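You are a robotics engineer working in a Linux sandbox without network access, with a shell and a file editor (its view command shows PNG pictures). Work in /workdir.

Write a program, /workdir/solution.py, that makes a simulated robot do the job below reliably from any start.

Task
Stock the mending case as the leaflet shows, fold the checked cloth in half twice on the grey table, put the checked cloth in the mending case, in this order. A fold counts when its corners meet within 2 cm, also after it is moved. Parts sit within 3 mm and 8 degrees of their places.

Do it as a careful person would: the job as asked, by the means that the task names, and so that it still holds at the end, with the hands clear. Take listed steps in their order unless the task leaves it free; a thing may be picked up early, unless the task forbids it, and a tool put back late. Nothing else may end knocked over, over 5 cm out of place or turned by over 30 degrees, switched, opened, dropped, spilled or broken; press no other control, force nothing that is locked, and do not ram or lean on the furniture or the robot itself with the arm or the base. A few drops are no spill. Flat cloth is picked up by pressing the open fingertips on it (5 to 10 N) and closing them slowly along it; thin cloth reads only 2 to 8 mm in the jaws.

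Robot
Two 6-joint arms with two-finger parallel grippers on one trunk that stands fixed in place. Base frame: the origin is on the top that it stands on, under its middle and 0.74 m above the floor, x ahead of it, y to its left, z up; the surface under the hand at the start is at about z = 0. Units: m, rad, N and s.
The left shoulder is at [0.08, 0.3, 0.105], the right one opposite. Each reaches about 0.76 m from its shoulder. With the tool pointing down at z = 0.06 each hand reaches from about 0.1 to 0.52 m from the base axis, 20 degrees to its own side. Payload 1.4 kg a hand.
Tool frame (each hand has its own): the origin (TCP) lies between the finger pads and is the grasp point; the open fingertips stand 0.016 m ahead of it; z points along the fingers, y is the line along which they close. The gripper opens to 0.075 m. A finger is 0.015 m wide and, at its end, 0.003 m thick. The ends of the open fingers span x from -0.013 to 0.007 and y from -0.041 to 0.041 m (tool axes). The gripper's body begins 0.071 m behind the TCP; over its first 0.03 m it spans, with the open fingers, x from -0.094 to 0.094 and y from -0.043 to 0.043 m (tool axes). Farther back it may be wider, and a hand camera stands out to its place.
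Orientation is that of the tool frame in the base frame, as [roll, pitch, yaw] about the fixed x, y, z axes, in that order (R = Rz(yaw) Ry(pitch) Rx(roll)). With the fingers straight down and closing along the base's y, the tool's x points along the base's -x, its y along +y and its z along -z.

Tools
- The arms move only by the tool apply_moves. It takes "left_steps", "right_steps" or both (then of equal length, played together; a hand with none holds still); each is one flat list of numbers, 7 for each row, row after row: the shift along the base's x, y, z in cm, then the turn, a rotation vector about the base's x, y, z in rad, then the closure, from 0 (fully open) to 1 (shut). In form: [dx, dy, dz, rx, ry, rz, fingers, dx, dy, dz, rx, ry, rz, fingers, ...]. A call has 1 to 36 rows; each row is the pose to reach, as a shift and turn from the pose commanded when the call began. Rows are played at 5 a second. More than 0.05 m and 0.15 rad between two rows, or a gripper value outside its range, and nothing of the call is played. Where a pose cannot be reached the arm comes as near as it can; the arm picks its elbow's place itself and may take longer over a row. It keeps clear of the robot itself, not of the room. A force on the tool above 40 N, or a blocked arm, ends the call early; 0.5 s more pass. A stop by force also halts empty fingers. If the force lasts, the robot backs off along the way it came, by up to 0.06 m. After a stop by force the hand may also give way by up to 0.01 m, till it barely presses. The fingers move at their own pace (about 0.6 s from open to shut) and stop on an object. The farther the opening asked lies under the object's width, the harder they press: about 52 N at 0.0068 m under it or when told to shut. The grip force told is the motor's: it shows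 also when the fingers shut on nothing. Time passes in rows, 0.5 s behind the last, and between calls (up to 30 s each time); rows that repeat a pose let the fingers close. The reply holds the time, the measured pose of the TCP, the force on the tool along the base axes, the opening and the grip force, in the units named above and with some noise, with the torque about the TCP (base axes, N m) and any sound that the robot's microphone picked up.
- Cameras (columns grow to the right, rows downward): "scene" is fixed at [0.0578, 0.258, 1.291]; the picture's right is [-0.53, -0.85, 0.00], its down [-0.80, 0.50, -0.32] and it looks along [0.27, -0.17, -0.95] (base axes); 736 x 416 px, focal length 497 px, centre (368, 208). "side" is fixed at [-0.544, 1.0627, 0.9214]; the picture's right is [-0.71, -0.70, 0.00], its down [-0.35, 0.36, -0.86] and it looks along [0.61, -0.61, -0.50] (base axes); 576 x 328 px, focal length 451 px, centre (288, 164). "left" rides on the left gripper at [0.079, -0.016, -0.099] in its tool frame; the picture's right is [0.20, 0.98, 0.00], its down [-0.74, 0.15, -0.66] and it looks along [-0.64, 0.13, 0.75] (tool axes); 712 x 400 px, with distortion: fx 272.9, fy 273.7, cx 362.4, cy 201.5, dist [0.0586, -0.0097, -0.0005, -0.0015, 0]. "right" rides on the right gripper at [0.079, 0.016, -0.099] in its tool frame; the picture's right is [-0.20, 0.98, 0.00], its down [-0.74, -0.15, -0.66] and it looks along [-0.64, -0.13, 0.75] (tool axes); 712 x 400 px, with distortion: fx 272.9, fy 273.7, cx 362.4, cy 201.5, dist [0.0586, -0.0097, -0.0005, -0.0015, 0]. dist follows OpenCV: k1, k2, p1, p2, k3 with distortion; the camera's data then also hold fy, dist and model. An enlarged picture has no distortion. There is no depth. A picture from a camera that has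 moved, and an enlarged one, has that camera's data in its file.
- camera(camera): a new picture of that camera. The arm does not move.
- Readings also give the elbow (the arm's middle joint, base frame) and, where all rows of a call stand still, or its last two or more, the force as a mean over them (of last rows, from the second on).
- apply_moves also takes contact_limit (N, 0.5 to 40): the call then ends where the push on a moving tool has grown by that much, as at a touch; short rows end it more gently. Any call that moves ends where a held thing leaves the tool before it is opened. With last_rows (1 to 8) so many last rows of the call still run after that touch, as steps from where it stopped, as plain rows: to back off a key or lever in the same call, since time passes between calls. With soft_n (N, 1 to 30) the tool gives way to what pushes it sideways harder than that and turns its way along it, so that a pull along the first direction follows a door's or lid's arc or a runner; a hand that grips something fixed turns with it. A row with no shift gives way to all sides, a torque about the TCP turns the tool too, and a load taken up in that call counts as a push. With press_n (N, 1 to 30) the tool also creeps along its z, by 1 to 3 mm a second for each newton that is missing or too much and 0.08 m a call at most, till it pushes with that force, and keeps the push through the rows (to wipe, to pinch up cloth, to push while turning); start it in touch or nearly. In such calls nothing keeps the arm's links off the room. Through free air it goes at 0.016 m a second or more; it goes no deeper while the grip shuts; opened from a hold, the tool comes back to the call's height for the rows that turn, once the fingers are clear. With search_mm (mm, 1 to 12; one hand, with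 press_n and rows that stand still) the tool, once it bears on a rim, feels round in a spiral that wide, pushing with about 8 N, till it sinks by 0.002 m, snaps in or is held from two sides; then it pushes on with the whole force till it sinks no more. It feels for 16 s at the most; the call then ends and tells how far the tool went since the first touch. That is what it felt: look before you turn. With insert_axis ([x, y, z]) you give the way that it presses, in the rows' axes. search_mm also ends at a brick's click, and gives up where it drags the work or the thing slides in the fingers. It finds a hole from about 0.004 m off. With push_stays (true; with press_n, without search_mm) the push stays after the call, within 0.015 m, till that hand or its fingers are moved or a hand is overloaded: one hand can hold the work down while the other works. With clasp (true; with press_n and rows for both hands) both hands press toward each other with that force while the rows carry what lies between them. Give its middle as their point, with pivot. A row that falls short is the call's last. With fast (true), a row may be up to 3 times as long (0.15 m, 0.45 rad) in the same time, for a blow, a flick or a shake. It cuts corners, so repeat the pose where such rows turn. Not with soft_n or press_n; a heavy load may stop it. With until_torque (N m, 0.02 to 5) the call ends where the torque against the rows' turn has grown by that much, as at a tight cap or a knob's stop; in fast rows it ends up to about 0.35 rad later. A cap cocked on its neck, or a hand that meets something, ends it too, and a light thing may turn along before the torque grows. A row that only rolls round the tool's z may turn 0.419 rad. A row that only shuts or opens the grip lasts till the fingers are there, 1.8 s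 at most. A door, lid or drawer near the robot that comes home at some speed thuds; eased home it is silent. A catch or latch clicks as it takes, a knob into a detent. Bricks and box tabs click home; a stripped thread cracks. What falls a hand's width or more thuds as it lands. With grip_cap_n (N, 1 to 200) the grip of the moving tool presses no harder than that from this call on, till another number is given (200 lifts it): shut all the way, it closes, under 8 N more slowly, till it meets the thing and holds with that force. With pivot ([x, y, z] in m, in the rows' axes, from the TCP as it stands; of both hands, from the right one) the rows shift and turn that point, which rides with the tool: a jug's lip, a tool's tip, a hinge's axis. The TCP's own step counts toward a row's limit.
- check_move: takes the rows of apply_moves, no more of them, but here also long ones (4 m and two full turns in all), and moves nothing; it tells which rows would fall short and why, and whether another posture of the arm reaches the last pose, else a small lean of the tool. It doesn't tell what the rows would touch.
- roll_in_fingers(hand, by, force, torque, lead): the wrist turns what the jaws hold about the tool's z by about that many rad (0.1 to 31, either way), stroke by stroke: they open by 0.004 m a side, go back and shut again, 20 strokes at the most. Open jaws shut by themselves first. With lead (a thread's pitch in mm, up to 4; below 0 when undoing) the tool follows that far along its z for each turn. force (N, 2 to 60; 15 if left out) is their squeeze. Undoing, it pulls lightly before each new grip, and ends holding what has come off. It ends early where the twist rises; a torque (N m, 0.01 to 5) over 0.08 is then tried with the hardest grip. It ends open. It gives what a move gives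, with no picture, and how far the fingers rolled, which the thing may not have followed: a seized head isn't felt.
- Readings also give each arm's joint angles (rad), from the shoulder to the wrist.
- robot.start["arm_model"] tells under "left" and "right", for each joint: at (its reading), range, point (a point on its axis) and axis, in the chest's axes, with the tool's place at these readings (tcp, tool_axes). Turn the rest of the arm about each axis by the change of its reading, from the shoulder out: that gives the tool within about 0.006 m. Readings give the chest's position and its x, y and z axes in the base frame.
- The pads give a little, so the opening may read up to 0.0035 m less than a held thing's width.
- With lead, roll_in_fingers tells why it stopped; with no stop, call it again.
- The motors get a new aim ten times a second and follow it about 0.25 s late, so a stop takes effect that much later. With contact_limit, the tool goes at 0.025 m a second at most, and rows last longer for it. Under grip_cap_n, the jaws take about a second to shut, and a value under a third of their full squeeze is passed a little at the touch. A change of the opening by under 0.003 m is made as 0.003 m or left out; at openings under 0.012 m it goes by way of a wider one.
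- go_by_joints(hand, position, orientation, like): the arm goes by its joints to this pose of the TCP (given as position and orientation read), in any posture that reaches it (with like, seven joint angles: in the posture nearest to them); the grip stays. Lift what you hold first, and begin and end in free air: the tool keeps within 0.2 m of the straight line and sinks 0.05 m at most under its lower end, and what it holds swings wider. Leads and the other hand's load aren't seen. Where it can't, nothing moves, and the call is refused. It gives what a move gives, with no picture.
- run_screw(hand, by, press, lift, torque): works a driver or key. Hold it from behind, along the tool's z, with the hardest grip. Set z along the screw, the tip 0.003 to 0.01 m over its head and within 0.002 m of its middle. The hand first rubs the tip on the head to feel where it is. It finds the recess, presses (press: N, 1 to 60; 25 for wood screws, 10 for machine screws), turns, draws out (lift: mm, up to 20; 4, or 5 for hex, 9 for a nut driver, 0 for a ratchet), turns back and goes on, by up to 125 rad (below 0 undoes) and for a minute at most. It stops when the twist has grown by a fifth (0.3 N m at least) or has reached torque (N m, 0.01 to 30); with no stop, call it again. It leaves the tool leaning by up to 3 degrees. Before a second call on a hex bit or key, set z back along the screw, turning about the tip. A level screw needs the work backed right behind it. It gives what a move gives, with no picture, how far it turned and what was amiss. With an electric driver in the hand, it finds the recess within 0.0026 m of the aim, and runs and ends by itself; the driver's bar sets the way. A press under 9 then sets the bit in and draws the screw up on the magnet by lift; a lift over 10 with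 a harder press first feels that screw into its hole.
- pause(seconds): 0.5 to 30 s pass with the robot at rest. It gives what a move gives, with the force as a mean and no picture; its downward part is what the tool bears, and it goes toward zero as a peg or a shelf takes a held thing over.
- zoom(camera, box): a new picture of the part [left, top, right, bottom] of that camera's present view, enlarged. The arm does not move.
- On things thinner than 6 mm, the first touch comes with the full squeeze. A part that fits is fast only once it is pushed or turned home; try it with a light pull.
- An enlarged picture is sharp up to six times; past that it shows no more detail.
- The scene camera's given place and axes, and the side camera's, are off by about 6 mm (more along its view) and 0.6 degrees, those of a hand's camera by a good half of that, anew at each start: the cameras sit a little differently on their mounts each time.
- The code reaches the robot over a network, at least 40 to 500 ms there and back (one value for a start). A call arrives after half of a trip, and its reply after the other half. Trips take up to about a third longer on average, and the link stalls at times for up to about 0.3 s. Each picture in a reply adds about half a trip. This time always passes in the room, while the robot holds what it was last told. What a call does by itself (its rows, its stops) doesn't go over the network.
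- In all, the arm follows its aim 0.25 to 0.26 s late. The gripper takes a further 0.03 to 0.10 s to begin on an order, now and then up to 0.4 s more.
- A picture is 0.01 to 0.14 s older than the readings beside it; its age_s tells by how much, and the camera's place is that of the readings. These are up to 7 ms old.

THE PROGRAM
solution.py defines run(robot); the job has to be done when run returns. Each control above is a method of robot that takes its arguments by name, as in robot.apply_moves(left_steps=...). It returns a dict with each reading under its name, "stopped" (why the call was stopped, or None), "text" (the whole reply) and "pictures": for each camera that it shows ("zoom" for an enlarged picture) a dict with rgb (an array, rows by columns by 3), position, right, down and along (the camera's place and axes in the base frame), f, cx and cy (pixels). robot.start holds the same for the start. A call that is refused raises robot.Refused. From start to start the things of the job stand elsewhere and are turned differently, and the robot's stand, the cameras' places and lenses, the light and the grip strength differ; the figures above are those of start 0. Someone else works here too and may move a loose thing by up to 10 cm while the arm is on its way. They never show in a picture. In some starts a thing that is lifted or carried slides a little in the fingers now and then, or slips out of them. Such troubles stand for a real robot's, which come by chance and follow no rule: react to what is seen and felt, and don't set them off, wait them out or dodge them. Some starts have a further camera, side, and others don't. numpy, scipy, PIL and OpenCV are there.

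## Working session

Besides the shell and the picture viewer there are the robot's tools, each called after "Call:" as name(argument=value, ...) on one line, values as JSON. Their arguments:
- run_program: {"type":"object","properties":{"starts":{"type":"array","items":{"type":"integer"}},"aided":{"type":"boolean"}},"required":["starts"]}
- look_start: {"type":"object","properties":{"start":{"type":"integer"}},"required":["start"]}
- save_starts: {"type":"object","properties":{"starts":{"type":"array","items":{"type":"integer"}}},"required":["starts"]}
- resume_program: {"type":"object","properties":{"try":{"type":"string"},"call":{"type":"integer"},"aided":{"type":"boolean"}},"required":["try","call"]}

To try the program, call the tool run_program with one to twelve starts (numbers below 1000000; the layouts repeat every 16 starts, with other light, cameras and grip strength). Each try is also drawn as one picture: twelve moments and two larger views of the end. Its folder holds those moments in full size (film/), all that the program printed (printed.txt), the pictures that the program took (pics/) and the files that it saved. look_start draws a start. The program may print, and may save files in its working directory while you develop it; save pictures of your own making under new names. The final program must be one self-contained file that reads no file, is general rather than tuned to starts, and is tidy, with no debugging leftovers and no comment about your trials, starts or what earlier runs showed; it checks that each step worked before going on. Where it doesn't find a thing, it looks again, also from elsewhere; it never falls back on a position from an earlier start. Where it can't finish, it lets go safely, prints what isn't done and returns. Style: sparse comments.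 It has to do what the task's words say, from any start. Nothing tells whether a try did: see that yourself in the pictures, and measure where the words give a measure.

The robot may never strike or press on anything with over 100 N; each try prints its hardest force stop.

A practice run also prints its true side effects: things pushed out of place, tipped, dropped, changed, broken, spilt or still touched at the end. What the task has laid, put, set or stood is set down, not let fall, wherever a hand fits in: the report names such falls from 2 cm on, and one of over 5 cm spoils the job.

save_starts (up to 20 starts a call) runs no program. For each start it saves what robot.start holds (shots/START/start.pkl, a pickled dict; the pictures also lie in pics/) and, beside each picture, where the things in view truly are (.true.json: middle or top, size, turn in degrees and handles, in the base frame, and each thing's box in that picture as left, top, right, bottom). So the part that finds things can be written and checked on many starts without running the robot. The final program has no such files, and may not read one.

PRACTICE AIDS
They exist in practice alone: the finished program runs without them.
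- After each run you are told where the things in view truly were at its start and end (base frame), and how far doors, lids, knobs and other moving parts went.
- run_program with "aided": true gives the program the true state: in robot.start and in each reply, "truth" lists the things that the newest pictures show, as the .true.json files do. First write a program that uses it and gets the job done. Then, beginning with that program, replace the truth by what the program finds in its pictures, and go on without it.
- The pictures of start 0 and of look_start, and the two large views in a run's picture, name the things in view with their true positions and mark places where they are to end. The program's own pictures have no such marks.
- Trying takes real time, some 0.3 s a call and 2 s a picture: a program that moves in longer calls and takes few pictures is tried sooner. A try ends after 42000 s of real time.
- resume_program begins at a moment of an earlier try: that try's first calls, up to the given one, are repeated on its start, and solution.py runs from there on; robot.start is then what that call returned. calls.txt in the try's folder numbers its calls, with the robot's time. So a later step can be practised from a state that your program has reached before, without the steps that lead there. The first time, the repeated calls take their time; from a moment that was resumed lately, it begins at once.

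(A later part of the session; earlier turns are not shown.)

```bash
cd /workdir && cat src/7_cloth.py
```

```text
# -------------------------------------------------------- seeing the cloth

CLOTH, CHECK, LAYER = .333, .01665, .00105


def cloth_evidence(views, points, doubt=.2):
    """Above zero where the views show blue at the points, below zero where they show none."""
    points, evidence = points + 2 * LAYER * Z, 0
    for view in views:
        pixels, weight = view.project(points), view.eye[2] / ((points - view.eye) ** 2).sum(-1)
        evidence = evidence + weight * (lookup(view.blueness, pixels) - doubt) * view.shows(pixels)
    return evidence


class Sheet:
    """The rectangle round the cloth, and the share of it that the cloth fills."""

    def __init__(self, frame, size, filled=1.):
        self.frame, self.size, self.filled = frame, np.array(size), filled
    def __repr__(self): return f'sheet {np.round(place(self.frame)[:2] * 1000)} {heading(self.frame[:3, 0]):.2f} {np.round(self.size * 1000)} {self.filled:.2f}'  #D

    def folds(self, play=.04, filled=.78):
        """How often the cloth is folded in half; None if its outline fits no such folds."""
        halved = self.size < .75 * CLOTH
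        return halved.sum() if self.filled > filled and (abs(self.size - CLOTH / (1 + halved)) < play).all() else None

    def points(self, spare=0.):
        return apply(self.frame, grid(*[np.linspace(-half, half, 12) for half in self.size / 2 + spare], [0]))

    def edges(self):
        """For each edge: a frame in its middle with x inward, and the cloth's length and width from there."""
        return [(self.frame @ pose(0 * Z, rot(i * PI / 2 * Z)) @ pose(-self.size[i % 2] / 2 * X), *np.roll(self.size, i))
                for i in range(4)]

    def corners(self):
        return [edge @ pose(-width / 2 * Y) for edge, _, width in self.edges()]

    def facing(self, direction):
        """The same rectangle with its x axis as near to the direction as can be."""
        edge, *size = max(self.edges(), key=lambda each: each[0][:3, 0] @ direction)
        return Sheet(pose(place(self.frame), edge), size, self.filled)

    def arc(self, drift, turn):
        """Closely spaced motions that drift and turn the cloth evenly; the drift turns along with the cloth."""
        middle = place(self.frame)
        shares = np.pad(np.linspace(0, 1, int((norm(drift) + .11 * abs(turn)) / .011) + 2), 2, 'edge')
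        chords = (shares * np.sinc(shares * turn / 2 / PI))[:, None] * (rot(np.outer(shares * turn / 2, Z)) @ drift)
        return pose(middle + chords, rot(np.outer(shares * turn, Z))) @ pose(-middle)

    def tows(self, drift, turn):
        """Spots by which to tow the cloth so that friction turns it as asked, each with the drift that fits it."""
        middle = place(self.frame)
        rests, spots = (self.points(spare) - middle for spare in (-.01, -.035))
        drifts = drift + grid(span(.24, .01), span(.24, .01), [0])
        drags = unit(drifts[:, None] + turn * np.cross(Z, rests))
        force, moment = drags.mean(1), np.cross(rests, drags)[..., 2:].mean(1)
        off_line = abs(force @ np.cross(Z, spots).T - moment) / (norm(force)[:, None] + 1e-6)
        misfit = norm(drifts - drift)[:, None] + 5 * off_line + .2 * abs(unit(force) @ spots.T - .04)
        return zip(misfit.min(0), middle + spots, drifts[misfit.argmin(0)])


def find_sheet(views, room, direction):
    step = .0015
    along_x, along_y = span(TABLE_HALF[0], step), span(TABLE_HALF[1], step)
    points = room.grounded(apply(room.table, grid(along_x, along_y, [0]))).reshape(len(along_x), -1, 3)
    blue = (cloth_evidence(views, points) > 0).astype(np.uint8)
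    blue[blue > 0] = body_distance(points[blue > 0] + .01 * Z) > .01
    blue = cv2.morphologyEx(blue, cv2.MORPH_OPEN, np.ones((3, 3)))
    blue = cv2.morphologyEx(blue, cv2.MORPH_CLOSE, cv2.getStructuringElement(cv2.MORPH_ELLIPSE, (31, 31)))
    _, labels, stats, _ = cv2.connectedComponentsWithStats(blue)
    areas = np.r_[0, stats[1:, cv2.CC_STAT_AREA]] * step ** 2
    if areas.max() < .004:
        return None
    middle, size, degrees = cv2.minAreaRect(points[labels == areas.argmax(), :2].astype(np.float32))
    return Sheet(planar(np.array([*middle, np.radians(degrees)])), size, areas.max() / np.prod(size)).facing(direction)


def find_corner(views, guess, along, across, reach=.03):
    """The corner near the guess from which the cloth extends along and across; None if there is none."""
    for outside, inside, step, turns in ((reach + .02, reach + .04, .002, span(.24, .06)), (.032, .06, .0008, span(.15, .025))):
        steps = np.arange(-outside, inside, step)
        fits = []
        for turn in turns:
            axes = np.array([along, across]) @ rot(turn * Z).T
            evidence = cloth_evidence(views, guess + grid(steps, steps) @ axes, .08).reshape(len(steps), -1) * step ** 2
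            sums = evidence[::-1, ::-1].cumsum(0).cumsum(1)[::-1, ::-1]
            offset = steps[[*np.unravel_index(sums.argmax(), sums.shape)]] - step / 2
            fits.append((sums.max() - evidence.clip(0).sum(), (evidence > 0).sum() * step ** 2, offset, axes))
        _, area, offset, (along, across) = max(fits, key=lambda fit: fit[0])
        if area < .0004 or offset.min() < .006 - outside:
            return None
        guess = guess + offset @ [along, across]
    return guess


def fit_checks(view, corner, stripes, reach):
    """Find the top layer's corner by its checks, within reach of the given frame, whose x and y run along the edges.

    The stripes are 1 or -1 for each axis: whether the cloth begins with a blue one. Returns score, place and axes.
    """
    wave = np.tanh(3 * np.sin(PI * np.arange(.0005, 2.6 * CHECK, .001) / CHECK))
    pattern = np.add.outer(*np.outer(stripes, wave)).astype(np.float32)
    steps, fits = np.arange(-.02, reach + .012 + 2.6 * CHECK, .001), []
    for first, second in product(span(.3, .1), repeat=2):
        axes = np.array([rot(first * Z) @ X, rot(second * Z) @ Y])
        spots = (grid(steps, steps) @ axes).reshape(len(steps), -1, 3)
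        pixels = view.project(apply(corner, spots))
        shade = np.diff(tint(lookup(view.soft, pixels)))[..., 0]
        likeness = cv2.matchTemplate(np.where(view.shows(pixels), shade, shade.mean()), pattern, cv2.TM_CCOEFF_NORMED)
        spots = spots[:len(likeness), :len(likeness)].reshape(-1, 3)
        scores = likeness.ravel() - 7 * spots.clip(0).sum(1) - (spots.min(1) < -.008) - (spots.max(1) > reach)
        fits.append((scores.max(), apply(corner, spots[scores.argmax()]), axes @ corner[:3, :3].T))
    return max(fits, key=lambda fit: fit[0])


# ----------------------------------------------------------------- folding

PINCH_FORCE, PEAK_FORCE, PIN_FORCE = 9, 18, 3.5
T = dict(side=.003, lag=.011, crimps=(.009, .006), first=.042, fan=(.78,), half=.164)  #D


def squeeze(rig, poses, opening, shut=.001, cap=200):
    """Shut the fingers slowly while the hands take the poses given for each opening."""
    openings = np.r_[np.linspace(opening, .012, 10)[1:], np.full(8, shut)]
    for _ in range(4):
        try:
            return rig.play({arm: ([posed(max(each, .01)) for each in openings], openings)
                             for arm, posed in poses.items()}, grip_cap_n=cap)
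        except Stopped as stop:
            # Cloth that gives way between the fingers is reported as a lost hold.
            if 'left the tool' not in str(stop):
                raise
            openings = openings[openings <= max(shut, *(arm.gap for arm in poses))]


class Fold:
    """Both hands pinch up the far end of the cloth and bring it onto the other end."""

    def __init__(self, rig, sheet):
        self.rig, self.arms = rig, rig.arms
        edge, _, width = min(sheet.edges(), key=lambda each: each[0][0, 0])
        self.onward = edge[:3, 0]
        self.corners = {arm: place(edge) - width / 2 * self.inward(arm) for arm in self.arms}
        self.insets, self.splays = dict(zip(self.arms, self.INSETS)), dict(zip(self.arms, self.SPLAYS))

    def inward(self, arm):
        return np.cross(Z, self.onward) * (1 if arm is self.rig.left else -1)

    def tool(self, arm, onward, height, tilt=0., opening=0.):
        """The pose with the rear fingertip at this place from the hand's corner; a tilt points the fingers back."""
        turn = rot(tilt * np.cross(Z, self.onward))
        matrix = turn @ hand_down(heading(self.inward(arm)), self.splays[arm])
        point = self.corners[arm] + self.insets[arm] * self.inward(arm) + onward * self.onward
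        return at_tip(point + (height + .006 * abs(matrix[2, 0])) * Z + opening / 2 * turn @ self.onward, matrix)

    def go(self, *stops, arms=None, step=.012, opening=None):
        self.rig.carry({arm: [self.tool(arm, *stop) for stop in stops] for arm in arms or self.arms}, step, opening)

    def see_corners(self, arms, toward, reach=.03):
        overview = self.rig.look(np.vstack([corner + grid([-.1, .1], [-.1, .1], [0]) for corner in self.corners.values()]))
        for arm in arms:
            corner = find_corner([arm.look(), overview], self.corners[arm], toward * self.onward, self.inward(arm), reach)
            dev_corner(arm, corner)  #D
            if corner is None:
                raise Trouble('a corner of the cloth is not where it should be')
            self.corners[arm] = corner

    def spacing(self):
        return norm(self.corners[self.rig.left] - self.corners[self.rig.right])

    def square_up(self, middle):
        spacing, self.onward = self.spacing() + self.STRETCH, -X
        self.corners = {arm: middle - spacing / 2 * self.inward(arm) for arm in self.arms}

    def within_reach(self):
        """Splay the hands as far as they need to reach their corners; returns whether that is enough."""
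        for arm in self.arms:
            while not arm.reaches(np.array([self.tool(arm, -.016, height) for height in (-.01, .02)]), .08).all():
                self.splays[arm] += .04
                if self.splays[arm] > .82:
                    return False
        return True

    def take_up(self):
        arms = self.arms
        for arm in arms:
            arm.set_opening(.04)
            arm.travel(*arm.leaning([shifted(self.tool(arm, .05, .05), -.07 * (self.LAYERS - 1) * self.inward(arm))]))
        for attempt in range(4):
            self.pinch(arms, attempt)
            dev('GAP', *[arm.gap * 1000 for arm in self.arms])  #D
            arms = [arm for arm in self.arms if arm.gap < 1.3 * LAYER]
            if not arms:
                return
        raise Trouble('the fingers did not catch the cloth')

    def pinch(self, arms, attempt):
        """Gather the edge between one fingertip on the cloth and one that sweeps in from beside it."""
        depth = .031 + .001 * self.LAYERS
        opening = depth + .008 + .002 * attempt

        def tool(arm, height, gap):
            if self.LAYERS == 1:
                return self.tool(arm, depth - opening, height, -.03, gap)
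            return self.tool(arm, depth, height, -.0022 / max(gap, .025), -gap)

        for arm in arms:
            arm.set_opening(opening)
        self.rig.carry({arm: [tool(arm, .04, opening)] for arm in arms})
        self.see_corners(arms, 1)
        self.within_reach()
        for arm in arms:
            arm.settle(tool(arm, .002 + .005 * self.LAYERS, opening))
        self.rig.play({arm: ([arm.pressing(tool(arm, 0, opening), PINCH_FORCE * share) for share in (0, .3, .6, 1, 1)], None)
                       for arm in arms})
        dev_now(self.rig, 'pressed'); dev_look(arms)  #D
        squeeze(self.rig, {arm: lambda gap, arm=arm: arm.pressing(tool(arm, 0, gap), PINCH_FORCE) for arm in arms}, opening)
        dev_now(self.rig, 'shut'); dev_look(arms)  #D
        self.rig.carry({arm: [shifted(arm.tool, height * Z) for height in (0, .012)] for arm in arms}, .006)

    def settle(self, *stop):
        for arm in self.arms:
            arm.settle(self.tool(arm, *stop), .008)

    def pin_and_open(self, onward, toward, opening):
        """Hold the cloth down with one finger while the other one opens, a little higher, onward or back."""
        openings = np.r_[0, 0, np.linspace(0, opening, 7)]
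        forces = np.minimum(2 * np.arange(9), PIN_FORCE)
        self.rig.play({arm: ([arm.pressing(self.tool(arm, onward + min(toward, 0) * gap, 0, -.07 * toward, gap), force)
                              for gap, force in zip(openings, forces)], openings) for arm in self.arms})
        self.rig.carry({arm: [shifted(arm.tool, height * Z) for height in (.006, .05)] for arm in self.arms}, .008)
        dev_now(self.rig, 'open')  #D

    def stroke(self, onward, toward, length):
        self.go(*[(onward - .012, .05, -.08 * toward)] * 3, opening=0)
        self.go((onward - .012, .014, -.08 * toward), (onward, .008, -.08 * toward), step=.008)
        self.pin_and_open(onward, toward, length)

    def leave(self):
        self.rig.carry({arm: [shifted(arm.goal, .02 * Z), shifted(arm.goal, .05 * Z - .06 * self.inward(arm))] for arm in self.arms})
        [arm.look() for arm in self.arms]  #D


class FirstFold(Fold):
    """The cloth is lifted and laid down turned over, so that the crease left by the pinch ends up lying flat."""
    LAYERS, INSETS, SPLAYS, STRETCH = 1, (.021, .021), (.15, .15), .011
    SHORT, SKEW, ALONG = .014, .019, .009

    def aim_at_other_end(self):
        """Take the corners of the lying end as the goal, as far as the spacing of the held ones allows."""
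        (left, right), spacing = self.arms, self.spacing()
        self.see_corners(self.arms, 1, .05)
        dev_held(self.arms); dev_now(self.rig, 'aimed')  #D
        self.corners[right] = self.corners[right] + self.SKEW * self.onward
        across = unit(self.corners[right] - self.corners[left])
        middle = (self.corners[left] + self.corners[right]) / 2 + self.ALONG * across
        self.onward = np.cross(across, Z)
        self.corners = {left: middle - spacing / 2 * across, right: middle + spacing / 2 * across}
        self.within_reach()

    def make(self, beside):
        self.take_up()
        self.go((.02, .08, .1), (.02, .16, .4))
        self.square_up(beside + [.47, .19, 0])
        self.go((.01, .27, .8), (.01, .34, 1.1), (.01, .34, 1.1))
        dev_now(self.rig, 'hanging'); self.rig.look()  #D
        self.splays = dict(zip(self.arms, self.SPLAYS))
        self.go((.035, .31, 1), (.075, .28, .8), (.2, .16, .3))
        dev_now(self.rig, 'trailing'); dev_look(self.arms)  #D
        self.corners = {arm: corner + .045 * self.onward for arm, corner in self.corners.items()}
        self.go((.115, .12, .1), (.06, .06))
        short = self.SHORT
        self.aim_at_other_end()
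        arc = [(short + back, height) for back, height in ((.028, .06), (.011, .032), (.009, .03))]
        self.go(arc[0], arc[1], arc[1])
        self.aim_at_other_end()
        self.go(arc[2], (short + .002, .012))
        self.settle(short, .007)
        dev_now(self.rig, 'down'); dev_look(self.arms)  #D
        gaps = np.array([.008, .02, .035, .05, .05])
< truncated lines 283-399 >
...oom.free_spots(.05)
        direction, views = self.sheet.frame[:3, 0] if self.sheet else X, []
        for attempt in range(5):
            if attempt < 2:
                for arm in rig.arms:
                    arm.stand_aside(area)
                views = [rig.look(area + .3 * (area - area.mean(0)))]
            else:
                views += self.look_closer(area[cloth_evidence(views, area) == 0] if self.sheet else area)
            self.sheet = find_sheet(views, self.room, direction)
            area = self.sheet.points(.015) if self.sheet else self.room.free_spots(.05)
            if self.sheet and (cloth_evidence(views, area) == 0).mean() <= .02 * attempt:
                dev_cloth(self.sheet)  #D
                return self.sheet
        raise Trouble('the cloth was not found')

    def look_closer(self, points):
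        for arm in sorted(self.rig.arms, key=lambda arm: norm(points.mean(0) - place(arm.root))):
            tools = arm.viewpoints(points.mean(0), (.24, .42), 1500, .025)
            tools = tools[tools[:, 2, 3] > .1]
            with suppress(Trouble):
                arm.go_to_any(tools[np.argsort(.01 * arm.effort(tools) - arm.sees(tools, points).mean(1))])
                return [arm.look()]
        return []

    def slides(self, goal, turn):
        """Fingertip spots, drift and turn of slides toward the goal, best first. An open cloth needs both hands."""
        rig, sheet, middle = self.rig, self.sheet, place(self.sheet.frame)
        long = sheet.size > .75 * CLOTH
        across = Y if long.all() else sheet.frame[:3, long.argmax()] * np.sign(sheet.frame[1, long.argmax()])
        choices = []
        for part in (turn, .75 * turn, turn / 2, 0):
            drift, left_over = rot(-part / 2 * Z) @ (goal - middle) / np.sinc(part / 2 / PI), .12 * abs(turn - part)
            if long.any():
                lead = .06 * unit(drift)[0] * long.all()
                choices += [(left_over + abs(ahead - lead) / 2, dict(zip(rig.arms, middle + ahead * X + np.outer([.12, -.12], across))),
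                             drift, part) for ahead in span(.06 if long.all() else .03, .03)]
            if not long.all():
                choices += [(left_over + misfit + .01 * norm(spot - place(arm.root)), {arm: spot}, fitting, part)
                            for misfit, spot, fitting in sheet.tows(drift, part) for arm in rig.arms]
        return [choice[1:] for choice in sorted(choices, key=lambda choice: choice[0])]

    def plan_slides(self, goal, turn):
        """The cloth's motions and the hands' ways for the slides that there is room for."""
        def room_round(points):
            return np.minimum(self.room.distance(points), body_distance(points)).min()

        def ways_for(arm, points, turns):
            for twist in (0, .5, -.5, 1, -1):
                yaws = heading(arm.outward(points.mean(0))) + turns - turns.mean() + twist
                way = np.array(arm.leaning(at_tip(points, hand_down(yaws))))
                if arm.clearance(shifted(way, (.01 + points[0, 2]) * Z), 0, alone=True).min() > .012:
                    yield way

        def apart(ways):
            joints = [backward(arm.root, way) for arm, way in zip(self.rig.arms, ways)]
            return min(self.rig.left.apart(*joints).min(), .04) if ways[1:] else .04

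        area, offered = self.sheet.points(-.008) + .012 * Z, []
        for spots, drift, part in self.slides(goal, turn):
            if offered.count(set(spots)) == (2 if self.sheet.folds() else 5):
                continue
            motions = self.sheet.arc(drift, part)
            tracks = {arm: self.room.grounded(apply(motions, [spot])[:, 0]) for arm, spot in spots.items()}
            if any(abs(norm(flat(track - place(arm.root))) - .39).max() > .2 for arm, track in tracks.items()):
                continue
            if room_round(apply(motions, area)) < min(room_round(area) - .005, .005):
                continue
            ways = max(product(*(ways_for(arm, track, heading(motions[:, :3, 0])) for arm, track in tracks.items())),
                       key=apart, default=None)
            if ways and apart(ways) > .02:
                offered.append(set(spots))
                yield motions, dict(zip(spots, ways))

    def slide(self, goal, turn):
        """Slide the cloth along an arc under the fingertips."""
        rig = self.rig
        for motions, ways in self.plan_slides(goal, turn):
            with suppress(Trouble):
                for arm in rig.arms:
                    if arm not in ways:
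                        arm.stand_aside(apply(motions[::4], self.sheet.points(.05)).reshape(-1, 3))
                for arm, way in ways.items():
                    arm.set_opening(0)
                    arm.travel(arm.raised(way[0], .05))
                if rig.allows({arm: [*way, arm.raised(way[-1], .06)] for arm, way in ways.items()}):
                    break
        else:
            raise Trouble('there is no room to slide the cloth')
        rig.carry({arm: [shifted(way[0], .01 * Z)] for arm, way in ways.items()})
        rig.play({arm: ([arm.pressing(tool, min(2 * row, 3)) for row, tool in enumerate(way)], None)
                  for arm, way in ways.items()})
        rig.carry({arm: [shifted(way[-1], .05 * Z)] for arm, way in ways.items()})
        self.sheet.frame = motions[-4] @ self.sheet.frame
        dev('slide', goal, turn, *[arm.side for arm in ways], *[tip(w[[0, -1]])[:, :2].round(2).ravel() for w in ways.values()], 'expect', self.sheet)  #D
        self.survey()

    def arrange(self, goal, yaw, play=.016):
        for attempt in range(7):
            turn = rotvec(pose(goal, rot(yaw * Z)) @ inverse(self.sheet.frame))[2]
            if max(.13 * abs(turn), norm(place(self.sheet.frame) - goal)) < play + .003 * attempt:
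                return
            self.slide(goal, turn)
        raise Trouble('the cloth does not slide')

    def fold(self, kind):
        if kind is FirstFold:
            self.sheet = self.sheet.facing(X)
            self.arrange(self.beside + [.3, .16, 0], 0)
            self.learn_stripes()
        else:
            self.arrange(self.beside + [.285, .125, 0], -PI / 2)
        fold = kind(self.rig, self.sheet)
        if not fold.within_reach():
            raise Trouble('the cloth is out of reach')
        dev('splays', *fold.splays.values()); save_state(self, self.rig, f'ready{kind.LAYERS}')  #D
        self.sheet = fold.make(self.beside)
        self.survey()

    def fold_twice(self):
        folds = self.survey().folds()
        while folds != 2:
            if folds is None:
                raise Trouble('the cloth does not lie flat and square')
            self.fold((FirstFold, SecondFold)[folds])
            if self.sheet.folds() != folds + 1:
                raise Trouble('a fold did not come out right')
            save_state(self, self.rig, f'fold{folds + 1}')  #D
            folds += 1

    def see_corner(self, toward):
        """A close view of the cloth's corner on this side, and the corner's frame."""
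        corner = max(self.sheet.corners(), key=lambda each: place(each) @ toward)
        guess = self.room.grounded(place(corner))
        view = self.rig.look(apply(corner, grid([-.06, .12], [-.06, .12], [0])))
        found = find_corner([view], guess, *corner[:3, :2].T, .02)
        return view, pose(guess if found is None else found, corner)

    def learn_stripes(self):
        """The corner that ends on top has the opposite stripes of the far right one."""
        view, corner = self.see_corner(X - Y)
        stripes = max(product((1, -1), repeat=2), key=lambda each: fit_checks(view, corner, each, .008)[0])
        self.stripes = -np.array(stripes)
        dev('NOTE stripes', self.stripes)  #D

    def see_top_layer(self, toward):
        """The top layer's free corner, the directions of its edges, and the margins of the lower layers."""
        self.survey()
        view, outline = self.see_corner(toward)
        score, corner, axes = fit_checks(view, shifted(outline, .007 * Z), self.stripes, .045)
        corner = corner - .007 * Z
        margins = apply(inverse(outline), corner)[:2]
        dev_top(self.rig, outline, corner, score, margins)  #D
        return corner, axes, margins

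    def knead(self, arm, corner, inward, stops, force, step=0.):
        """Press both fingertips on the cloth and take them through pairs of places on a line. The outer one is a step lower."""
        yaw = heading(np.cross(inward, Z))
        yaw += PI * (np.cos(yaw - heading(arm.outward(corner))) < 0)

        def tool(outer, inner, height):
            matrix = rot(step / (inner - outer) * np.cross(inward, Z)) @ hand_down(yaw)
            return arm.leaning([at_tip(corner + (outer + inner) / 2 * inward + height * Z, matrix)])[0]

        way = np.vstack([np.linspace(*pair, 5)[[0, 1, 2, 3, 4, 4]] for pair in zip(stops, stops[1:])])
        ramp = [(.02, 0), (.012, 0), (.006, 0), (.004, .4), (.004, .8), (.004, 1)]
        rows = [(*stops[0], *row) for row in ramp] + [(*pair, .004, 1) for pair in way] + [(*stops[-1], *row) for row in ramp[::-1]]
        arm.set_opening(stops[0][1] - stops[0][0])
        arm.travel(tool(*stops[0], .045))
        arm.settle(tool(*stops[0], .028))
        if T.get('mid'): arm.follow([arm.pressing(tool(*row), share * force) for *row, share in rows[:12]], [inner - outer for outer, inner, *_ in rows[:12]]); arm.look(); rows = rows[12:]  #D
        arm.follow([arm.pressing(tool(*row), share * force) for *row, share in rows], [inner - outer for outer, inner, *_ in rows])
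        arm.glide(tool(*stops[-1], .045))
        arm.look()  #D

    def square_corners(self, arm, toward):
        """Draw a lagging top layer up to the edge, and bend the curl out of the free corners."""
        corner, axes, margins = self.see_top_layer(toward)
        for _ in range(3):
            lag, (inward, along) = margins.max(), axes[np.argsort(-margins)]
            if lag < T['lag']:
                break
            self.knead(arm, corner + .022 * along, inward, [(.004 - lag, .026), (.004 - lag, .03 - lag)], 7, .002)
            corner, axes, margins = self.see_top_layer(toward)
        for depth in T['crimps']:
            self.knead(arm, corner, unit(axes.sum(0)), np.array([(0, .041), (.024, .041), (.002, .041)]) + depth, PINCH_FORCE)
            corner, axes, margins = self.see_top_layer(toward)

    def pinch_peak(self, arm, depth):
        """Take hold of the corner where both folds meet. Returns its frame, with x along the diagonal."""
        peak = min(self.sheet.corners(), key=lambda corner: norm(place(corner) - self.peak)) @ pose(0 * Z, rot(PI / 4 * Z))
        peak[:3, 3], opening = self.room.grounded(place(peak)), depth + .008
        leans = np.arange(0, .9, .02)
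        tools = astride(peak, leans, depth, .025, opening)
        lean = leans[(arm.reaches(tools, .08) + np.minimum(arm.clearance(tools, opening), .015)).argmax()]
        arm.set_opening(opening)
        arm.travel(*arm.leaning([astride(peak, lean, depth, .05, opening)]))
        arm.settle(astride(peak, lean, depth, .025, opening))
        arm.look()  #D
        arm.follow([arm.pressing(astride(peak, lean, depth, height, opening), share * PEAK_FORCE)
                    for height, share in ((.014, 0), (.008, 0), (.004, .3), (.004, .7), (.004, 1), (.004, 1))])
        squeeze(self.rig, {arm: lambda gap: arm.pressing(
            astride(peak, lean, depth + min(opening - gap, .01), .004, gap), PEAK_FORCE)}, opening, 0, 25)
        arm.look(); dev_cloth('shut')  #D
        with suppress(Stopped):
            self.rig.carry({arm: [shifted(arm.tool, height * Z) for height in (0, .035)]})
        dev('GAP', arm.gap * 1000); arm.look(); dev_cloth('lifted')  #D
        if arm.gap < .7 * LAYER:
            raise Trouble('the fingers did not catch the folded cloth')
        return peak

    def draw_in(self, depth):
        """Tow the cloth over the side wall of the case, and swing it round so that it ends square to the tray."""
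        rig, arm = self.rig, self.rig.right
        rig.left.stand_aside(grid(np.linspace(.1, .55, 8), np.linspace(-.4, .2, 12), [0]))
        peak = inverse(self.tray) @ self.pinch_peak(arm, depth)
        trailing, way = apply(peak, .15 * X), []
        for stop in [stop for stop in TOW_PATH[:-3] if stop[0] < peak[0, 3]] + TOW_PATH[-3:]:
            for spot in np.linspace(place(peak), stop, int(norm(stop - place(peak)) / .011) + 2)[1:]:
                peak = pose(spot, rot(heading(trailing - spot) * Z))
                trailing = apply(peak, .15 * X)
                way.append(self.tray @ peak @ at_tip([.04, 0, .043], hand_down(-PI / 2)))
        try:
            rig.carry({arm: way + [shifted(way[-1], self.tray[:3, :3] @ [.002, .012, -.03])]})
        finally:
            self.peak = tip(arm.tool)
        arm.look(); dev_cloth('laid'); dev('GAP', arm.gap * 1000)  #D
        arm.follow([shifted(arm.goal, gap / 4 * Z) for gap in (.012, .02, .03)], [.012, .02, .03])
        arm.withdraw()
        self.sheet.frame = self.tray

    def overhang(self):
        square = Sheet(inverse(self.tray) @ self.sheet.frame, [CLOTH / 2] * 2)
        return abs(square.points()[:, :2]).max() - (CASE_SIDE - WALL)

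    def stow(self):
        if self.failures:
            self.survey()
        if self.peak is None:
            self.arrange(flat(apply(self.tray, [.275, .02, 0])), -PI / 2, .025)
            self.peak = place(self.sheet.frame) + CLOTH / 4 * (X - Y)
            save_state(self, self.rig, 'slid')  #D
        if self.overhang() > .05:
            self.draw_in(.045 + .004 * self.failures)
            self.survey()
        for _ in range(3):
            dev('NOTE overhang', self.overhang() * 1000)  #D
            if self.overhang() < .004:
                return
            self.slide(flat(place(self.tray)), PI / 4 - (heading(self.sheet.frame[:3, 0]) + PI / 4) % (PI / 2))
        if self.overhang() > .01:
            raise Trouble('the cloth does not lie inside the case')

    def recover(self):
        """Lower what the hands hold, open them and lift them clear."""
        for arm in self.rig.arms:
            arm.retake_aim()
        holding = [arm for arm in self.rig.arms if arm.opening < .002 and arm.gap > .7 * LAYER]
        if holding:
            with suppress(Trouble):
                self.rig.carry({arm: [shifted(arm.goal, min(.02 - tip(arm.goal)[2], 0) * Z)] for arm in holding})
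        for arm in self.rig.arms:
            if arm in holding or tip(arm.tool)[2] < .04:
                arm.set_opening(max(arm.gap, .03))
                arm.withdraw()

    def persist(self, step):
        for self.failures in range(4):
            try:
                return step()
            except Trouble as trouble:
                dev('TROUBLE', trouble, [(x.name, x.lineno) for x in traceback.extract_tb(trouble.__traceback__)])  #D
                reason = trouble
                self.recover()
        raise reason
```

```bash
cd /workdir && cat src/8_run.py && cat x/c25.py && cat x/c18.py
```

```text
# ----------------------------------------------------------------- the job

def run(robot):
    rig = Rig(robot)
    ahead, faults = ['stock the case', 'fold the cloth twice', 'put the cloth in the case'], []
    try:
        learn_room(rig)
        faults += Stocker(rig).stock_all()
        ahead.pop(0)
        folder = Folder(rig)
        save_state(folder, rig, 'stocked')  #D
        for step in (folder.fold_twice, folder.stow):
            folder.persist(step)
            ahead.pop(0)
        if folder.sheet.folds(.025, .85) != 2:
            faults.append('the corners of the folded cloth may not meet within 2 cm')
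    except Trouble as trouble:
        faults.append(f'{", ".join(ahead)} ({trouble})')
    dev('END', faults)  #D
    print('Not done: ' + '; '.join(faults) if faults else 'Done.')

def trial(f, arm, back, side, ang, g0, g1, force, step):
    rig=f.rig; f.survey(); view,K=f.see_corner(X-Y); u,v=K[:3,1],K[:3,0]; R=np.array([-u,v,Z]).T
    def loc():
        rig.call('camera', camera='scene'); return true_corners(rig)@R
    L=loc(); pin=place(K)+side*v+back*u; u=rot(-ang*Z)@u; v=rot(-ang*Z)@v
    def tool(gap,height,lean):
        turn=rot(-step/gap*np.cross(Z,u)); m=turn@hand_down(heading(v),lean)
        return at_tip(pin+(height+.006*abs(m[2,0]))*Z+gap/2*turn@u,m)
    lean=next(l for l in np.arange(0,.9,.04) if arm.reaches(np.array([tool(g0,h,l) for h in (-.015,.03)]),.08).all())
    def do(rows): arm.follow([arm.pressing(tool(*r,lean),sh*force) for *r,sh in rows],[r[0] for r in rows])
    ramp=[(.016,0),(.008,0),(.003,.3),(.003,.7),(.003,1),(.003,1)]
    arm.set_opening(g0); arm.travel(*arm.leaning([tool(g0,.05,lean)])); arm.settle(tool(g0,.024,lean)); arm.look()
    do([(g0,*r) for r in ramp]); A=loc(); arm.look()
    do([(g,.003,1) for g in np.linspace(g0,g1,6)[[1,2,3,4,5,5]]]); B=loc(); arm.look()
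    rig.carry({arm:[shifted(arm.tool,h*Z) for h in (.006,.04)]},.008); E=loc(); arm.look()
    s=lambda v:','.join('%d'%round(x*1000) for x in v); rel=lambda P,i:(P[i]-P[[1,2]].mean(0))
    dev('H',f'l{lean:.1f}', *[f'| {s(rel(L,i))} {s([(rel(P,i)-rel(L,i))[0] for P in (A,B)])} > {s(rel(E,i))}' for i in (0,3)], '| 12',s((E[1]-E[2])[:2]),'b',s((E-L)[2,:2]), 'M%.0f>%.0f'%tuple(norm(P[:,None]-P).max()*1000 for P in (L,E)))

def run(robot):
  try:
    n,rig=ready(robot); T.update(now=1); T.update(VAR.get(n,{})); dev('VAR',VAR.get(n)); virtual_parts(rig); f=Folder(rig)
    f.persist(f.fold_twice); rig.left.stand_aside(grid(np.linspace(.1, .55, 8), np.linspace(-.4, .2, 12), [0]))
    for t in T['trials']:
        try: trial(f, rig.right, *t)
        except Trouble as e: dev('H', str(e)[:60]); f.recover()
    f.survey()
  except Exception as e: dev('CRASH',repr(e),[(x.name,x.lineno) for x in traceback.extract_tb(e.__traceback__)])

def run(robot):
  try:
    n,rig=ready(robot); T.update(now=1,room=1); T.update(VAR.get(n,{})); dev('VAR',VAR.get(n)); virtual_parts(rig); f=Folder(rig)
    f.persist(f.fold_twice); f.persist(f.stow)
  except Exception as e: dev('CRASH',repr(e),[(x.name,x.lineno) for x in traceback.extract_tb(e.__traceback__)])
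```

```bash
cd /workdir && sed -n 280,402p src/7_cloth.py
```

```text
        self.settle(short, .007)
        dev_now(self.rig, 'down'); dev_look(self.arms)  #D
        gaps = np.array([.008, .02, .035, .05, .05])
        self.rig.play({arm: ([self.tool(arm, short - .85 * gap, .008, 0, gap) for gap in gaps], gaps) for arm in self.arms})
        dev_now(self.rig, 'wide'); dev_look(self.arms)  #D
        self.go((short - .044, .04, 0, .05), step=.008)
        dev_now(self.rig, 'open'); dev_look(self.arms)  #D
        self.go(*[(short - .007, .04)] * 2, opening=0)
        self.settle(short - .007, .022)
        self.rig.play({arm: ([arm.pressing(self.tool(arm, short - .014 + height / 3, height), force) for height, force in
                              ((.016, 0), (.012, 1), (.008, 2), (.004, 3), (.002, 4), (.002, 4), (.002, 0), (.01, 0))], None) for arm in self.arms})
        dev_now(self.rig, 'flat')  #D
        self.leave()
        return Sheet(pose(np.mean([*self.corners.values()], 0) - CLOTH / 4 * X), [CLOTH / 2, CLOTH])


class SecondFold(Fold):
    """The far end is turned over onto the near one. The right hand has the corners, the left one the first fold."""
    LAYERS, INSETS, SPLAYS, STRETCH = 2, (.028, .03), (.6, .55), .005
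    TILT, HALF, LANDING = .35, .164, -.028

    def see_corners(self, arms, toward, reach=.03):
        """The raised first fold looks nearer than it is, so its corner is put at the known width."""
        super().see_corners(arms, toward, reach)
        left, right = self.arms
        if left in arms:
            width = (self.corners[left] - self.corners[right]) @ self.inward(right)
            dev('NOTE width', width * 1000)  #D
            self.corners[left] = self.corners[left] + (CLOTH / 2 - width) * self.inward(right)

    def track_lying_end(self, reach=.03):
        """Follow the lying end, which the pull drags along and turns a little."""
        (left, right), before = self.arms, dict(self.corners)
        self.see_corners([right], -1, reach)
        turn = rot((before[right] - self.corners[right])[1] / CLOTH * Z)
        self.onward = turn @ self.onward
        self.corners[left] = self.corners[right] + turn @ (before[left] - before[right])

    def roll_to_middle(self):
        """Pull level until the new fold has rolled to the middle; it moves half as far as the hands."""
        right, onward = self.rig.right, self.LANDING - .028
        for share in (.55, 1):
            self.settle(onward, .021, self.TILT)
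            before = self.corners[right]
            with suppress(Trouble):
                self.track_lying_end()
            onward += (before - self.corners[right]) @ self.onward
            guess = self.corners[right] - T['half'] * self.onward + .005 * Z
            crease = find_corner([self.rig.look(guess + grid([-.12, .12], [-.12, .12], [0]))], guess, self.onward, self.inward(right))
            goal = self.LANDING if crease is None else onward + 2.1 * (guess - crease) @ self.onward
            dev('NOTE roll', onward * 1000, crease is not None and (guess - crease) @ self.onward * 1000, goal * 1000)  #D
            goal = np.clip(.75 * goal + .25 * self.LANDING, self.LANDING - .02, self.LANDING + .006)
            onward += max(goal - onward, 0) * share
        self.settle(onward, .02, self.TILT)
        return onward

    def make(self, beside):
        self.take_up()
        self.go((.05, .08))
        self.square_up(beside + [.28, .16, 0])
        self.splays = dict(zip(self.arms, (.68, .44)))
        dev_now(self.rig, 'lift'); dev_look(self.arms)  #D
        self.go((-.14, .17, .3), (-.18, .17, .5))
        self.go((-.14, .11, .4))
        self.go((-.085, .05, self.TILT))
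        dev_now(self.rig, 'low')  #D
        self.track_lying_end(.05)
        self.insets = dict(zip(self.arms, np.add(self.INSETS, [-T['side'], T['side']])))
        dev_held(self.arms)  #D
        self.go((self.LANDING - .042, .03, self.TILT))
        onward = self.roll_to_middle()
        self.settle(onward, .01, self.TILT)
        dev_now(self.rig, 'down'); dev_step(self)  #D
        self.stroke_open(onward)
        self.leave()
        return Sheet(pose(self.corners[self.rig.right] + CLOTH / 4 * (X + Y)), [CLOTH / 2, CLOTH / 2])

    def stroke_open(self, onward):
        """Let go of the pinched ridge, which now lies folded back, and stroke it flat."""
        gaps = np.array([.008, .014, .02, .02])
        self.rig.play({arm: ([self.tool(arm, onward + gap / 2, .01, self.TILT, -gap) for gap in gaps], gaps) for arm in self.arms})
        dev_now(self.rig, 'wide')  #D
        self.go((onward + .022, .02, self.TILT, -.02), (onward + .035, .05, .2, -.02), step=.006)
        dev_now(self.rig, 'open'); dev_step(self)  #D
        left, right = self.arms
        self.insets = {left: .022, right: T['first']}
        self.stroke(onward - .02, 1, .066)
        dev_step(self)  #D
        self.leave()
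        self.see_corners([right], -1)
        right.stand_aside(self.corners[right] + grid(span(.12, .04), span(.12, .04), [0]))
        self.arms, self.corners[left], self.insets[left], self.splays[left], along = [left], self.corners[right], 0, .1, self.onward
        for angle in T['fan']:
            self.onward = rot(angle * Z) @ along
            left.travel(self.tool(left, -.07, .05))
            self.stroke(-.058, 1, .072)


TOW_PATH = [(.11, -.015, 0), (0, 0, 0), (-.055, .018, 0), (-.102, -.008, 0), (-.106, -.055, 0), (-.086, -.095, 0)]


def astride(corner, lean, inward, height, gap):
    """The pose over a corner with the inner fingertip at this place and the outer one a little lower."""
    turn = rot(-.003 / max(gap + .003, .024) * Y)
    return corner @ at_tip([inward, 0, height] - gap / 2 * turn @ X, turn @ hand_down(-PI / 2, lean))


class Folder:
    """Folds the cloth and lays it in the case."""

    def __init__(self, rig):
        self.rig, self.room, self.failures = rig, rig.room, 0
        self.sheet = self.stripes = self.peak = None
        self.tray = self.room.case @ pose(TRAY_MIDDLE, rot(PI / 2 * Z))
        self.beside = max(self.tray[1, 3] + .15, .55 * self.tray[1, 3] + .08) * Y

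    def survey(self):
        """See all of the cloth, with a hand camera too where the scene camera's sight is blocked."""
        rig = self.rig
        area = self.sheet.points(.04) if self.sheet else self.room.free_spots(.05)
        direction, views = self.sheet.frame[:3, 0] if self.sheet else X, []
        for attempt in range(5):
            if attempt < 2:
```

```bash
cd /workdir && python3 t71.py trial 149_start29:0123 149_start0:0123 149_start2:0123; cat x/var.py; cat src/dev_hooks.py; cat g1
```

```text
_S=[0,2,6,9,13,29,45,61,77,93,109,125]
VAR={n:dict(half=.167, trials=[(.02,.002,.45,.052,.068,(8,13)[i%2],.0025)]*2) for i,n in enumerate(_S)}


import pickle, time, sys, traceback
np.set_printoptions(precision=4, suppress=True, linewidth=250)
D = dict(n=0, clock=0, truth=[], log=None, views=None, nv=0, all={})
def dev(*a, level=1):
    if D['log'] is None: D['log'] = open('log.txt', 'w')
    def f(x):
        if isinstance(x, (np.ndarray, float, np.floating)): return np.round(np.asarray(x, float), 1 if np.nanmax(np.abs(x), initial=0) > 3.2 else 4)
        return x
    if level <= 2: print(f"{D['n']} {D['clock']:.0f}s", ' ' * (level - 1) * 3, *map(f, a), file=D['log'], flush=True)
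def keep(view, camera):
    if D['views'] is None: D['views'] = open('views.pkl', 'wb')
    rig = camera.rig; arm = getattr(rig, camera.name) if camera.name != 'scene' else None
    who = [f.name for f in traceback.extract_stack()[-7:-2] if f.name not in ('look', 'take')]
    view.number = D['nv']; D['nv'] += 1
    pickle.dump(dict(n=D['n'], camera=camera.name, focal=view.focal, centre=view.centre, frame=view.frame, cast=view.cast, screens=view.screens, truth=D['truth'], who=who,
                     case=rig.room.case, table=rig.room.table, leaflet=rig.room.leaflet, tool=arm and arm.tool, mount=arm and arm.mount, gap=arm and arm.gap, read=arm and arm.read_joints(),
                     held=arm and arm.held and (arm.held.name, arm.held.foot, arm.held.axis), parts=[(p.name, p.foot, p.axis, p.known) for p in rig.room.parts]), D['views']); D['views'].flush()
    dev('view', view.number, camera.name, who[-1], level=2)
def note_call(rig, control, arguments, reply):
    D['n'] += 1; D['clock'] = reply.get('clock', D['clock'])
    if control in ('zoom', 'camera'): D['truth'] = reply.get('truth', []); rig.room.case is not None and true_corners(rig)
    if control == 'apply_moves':
        extra = [l for l in reply['text'].split('\n') if not l.startswith(('left_', 'right_', 'clock', 'chest', 'truth')) and 'joints allow' not in l]
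        opts = {k: v for k, v in arguments.items() if 'steps' not in k}
        for h in ('left', 'right'):
            if h + '_steps' in arguments:
                dev('move', h[0], len(arguments[h + '_steps']) // 7, opts or '', place(getattr(rig, h).tool) * 1000, 'F', reply[h + '_contact_force'], 'gap', reply[h + '_finger_gap'], reply[h + '_finger_force'], *extra, level=1 if extra and not opts else 2)
def save_state(obj, rig, tag):
    robot, rig.robot = rig.robot, None
    def plain(o, memo={}):
        return o
    class P(pickle.Pickler):
        def persistent_id(self, o):
            return o.__name__ if isinstance(o, type) and globals().get(o.__name__) is o and o.__module__ == Rig.__module__ else None
    with open(f'state_{tag}.pkl', 'wb') as f: P(f).dump(obj)
    rig.robot = robot; dev('STATE', tag)
def load_state(data):
    import io
    class U(pickle.Unpickler):
        def persistent_load(self, name): return globals()[name]
    return U(io.BytesIO(data)).load()
def resume(robot):
    robot.start = {**robot.start, **robot.pause(seconds=.5)} if 'left_position' not in robot.start else robot.start
    st = min(map(load_state, globals().get('STATES') or [STATE]), key=lambda s: sum(norm(np.array(getattr(s, 'rig', s).reading[k]) - robot.start[k]) for k in ('left_position', 'right_position')) + .01 * abs(getattr(s, 'rig', s).reading['clock'] - robot.start['clock'])); rig = getattr(st, 'rig', st); rig.robot = robot; rig.call('pause', seconds=.5)
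    for a in rig.arms:
        a.opening = a.gap if a.read('finger_force') < 3 else 0
        if norm(place(a.aim) - place(a.read_pose)) > .012: a.retake_aim()
    return st, rig
def dev_cloth(tag):
    for c in D['truth']:
        if c['name'] == 'checked cloth':
            C = np.array(c['own_corners']) * 1000; d = np.sort(norm(C[:, None] - C)[np.triu_indices(4, 1)]); d = d[d < 120]
            show = lambda v: ','.join(str(int(round(x))) for x in v)
            if len(d) == 2:
                text = ' '.join(f'{i}{j}:{show(C[j, :2] - C[i, :2])} z{show(C[[i, j], 2])}' for i in range(4) for j in range(i + 1, 4) if norm(C[i] - C[j]) < 120)
            elif len(d) == 6: text = f'@{show(C[:, :2].mean(0))} ' + ' '.join(f'{i}:{show(C[i] - C[0])}' for i in (3, 2, 1))
            else: text = ' '.join(map(show, C))
            dev('cloth', tag, '|', text, '| max', int(d.max(initial=0)), c['top_z'], c['lies_open'])
def true_corners(rig):
    for c in D['truth']:
        if c['name'] == 'mending case' and 'top' in c: D['tcase'] = np.array([c['top'][0] - .18, c['top'][1], 0])
    for c in D['truth']:
        if c['name'] == 'checked cloth' and 'tcase' in D: return apply(rig.room.case, np.array(c['own_corners']) - D['tcase'])
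def dev_corner(arm, corner):
    C = true_corners(arm.rig)
    if corner is None: dev('corner', arm.side, None)
    elif C is not None:
        e = (C - corner) * 1000; dev('corner', arm.side[0], traceback.extract_stack()[-3].name, *[f'{i}:{x[0]:.0f},{x[1]:.0f},{x[2]:.0f}' for i, x in enumerate(e) if norm(x) < 45])
def dev_held(arms):
    C = true_corners(arms[0].rig)
    if C is not None: dev('held', *[f'{a.side[0]}{i}:{x[0]:.0f},{x[1]:.0f},{x[2]:.0f}' for a in arms for i, x in enumerate(apply(inverse(a.tool), C) * 1000) if norm(x) < 70], 'gaps', *[a.gap * 1000 for a in arms])
def dev_now(rig, tag):
    if T.get('now'): rig.call('camera', camera='scene'); C = true_corners(rig); dev('now', tag, *[f'{x[0]:.0f},{x[1]:.0f},{x[2]:.0f}' for x in C * 1000], '|', *[f'{x[0]:.0f},{x[1]:.0f},{x[2]:.0f}' for a in rig.arms for x in [tip(a.tool) * 1000]])
def dev_room(arm, tools):
    if not T.get('room'): return
    j = backward(arm.root, np.array(tools)); hand = np.vstack([finger_balls(arm.gap), HAND_BALLS * arm.mirror]); sets = (*LINK_BALLS, hand)
    pts = np.concatenate([apply(f, b[:, :3]) for f, b in zip(links(arm.root, j), sets)], 1)
    d = arm.room.distance(pts) - np.vstack(sets)[:, 3]; own = self_clearance(arm.side, j, hand).min(); m = np.minimum(j - LOWER, UPPER - j).min()
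    if d.min() < .012 or own < .012 or m < .02: dev('TIGHT', arm.side[0], [f.name for f in traceback.extract_stack()[-6:-2]], round(d.min() * 1000), pts.reshape(-1, 3)[d.argmin()].round(2), 'own', round(own * 1000), 'range', round(m, 2))
def virtual_parts(rig):
    rig.room.parts = [Part(n, apply(rig.room.case, [*SEATS[n][:2], SEATS[n][3]])) for n in ORDER]
def dev_look(arms):
    if T.get('look'): [arm.look() for arm in arms]
def dev_drop(st):
    arm = st.arm; name = arm.held.name
    if name not in T.get('drop', {}): return
    share = T['drop'].pop(name); x, y, top, bottom = SEATS[name]
    def follow(tools, *a, **k):
        del arm.follow; arm.follow(tools[:max(1, int(share * len(tools)))])
    arm.follow = follow
    try: arm.go_to_any(shifted(st.standing_poses(st.seat(name))[0], (top - bottom + .016) * Z))
    except Trouble: arm.__dict__.pop('follow', 0)
    if T.get('tilt'):
        for lean in (.7, .5, .3):
            t = shifted(arm.goal @ pose(0 * Z, rot(-lean * Y)), .005 * Z)
            if arm.clearance([t], held=arm.held)[0] > .003: arm.glide(t); break
    arm.follow([arm.goal] * 4, [arm.held.shape.width + .02] * 4); arm.opening = 0
    dev('DROP', arm.held.moved(arm.tool)); arm.opening = arm.gap; raise Trouble('dropped')
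Arm.halted = False
def dev_step(fold):
    fold.rig.look(fold.corners[fold.rig.right] + grid([-.06, .19], [-.05, .2], [0])); [arm.look() for arm in fold.arms]
def dev_top(rig, outline, corner, score, margins):
    C = true_corners(rig); f = lambda v: ','.join('%d' % round(x * 1000) for x in v)
    if C is None: return dev('G s%.2f' % score, 'm', f(margins))
    R = (C - C[1:3].mean(0)) @ outline[:3, :3]
    dev('G', f'0:{f(R[0])} 3:{f(R[3])}', 'M%.0f' % (norm(C[:, None] - C).max() * 1000), 's%.2f' % score, 'e' + f(((corner - C[0]) @ outline[:3, :3])[:2]), 'm' + f(margins))
for r in runs/$1*; do echo "== ${r#runs/} $(grep VAR $r/log.txt | cut -d' ' -f5-| tr -d "'")"; grep -E ' (G|STOP|CRASH|TROUBLE) ' $r/log.txt | cut -d' ' -f5- | sed 's/ 1:[-0-9,]*//' | tr '\n' ';' | cut -c1-${2:-400}; done
```

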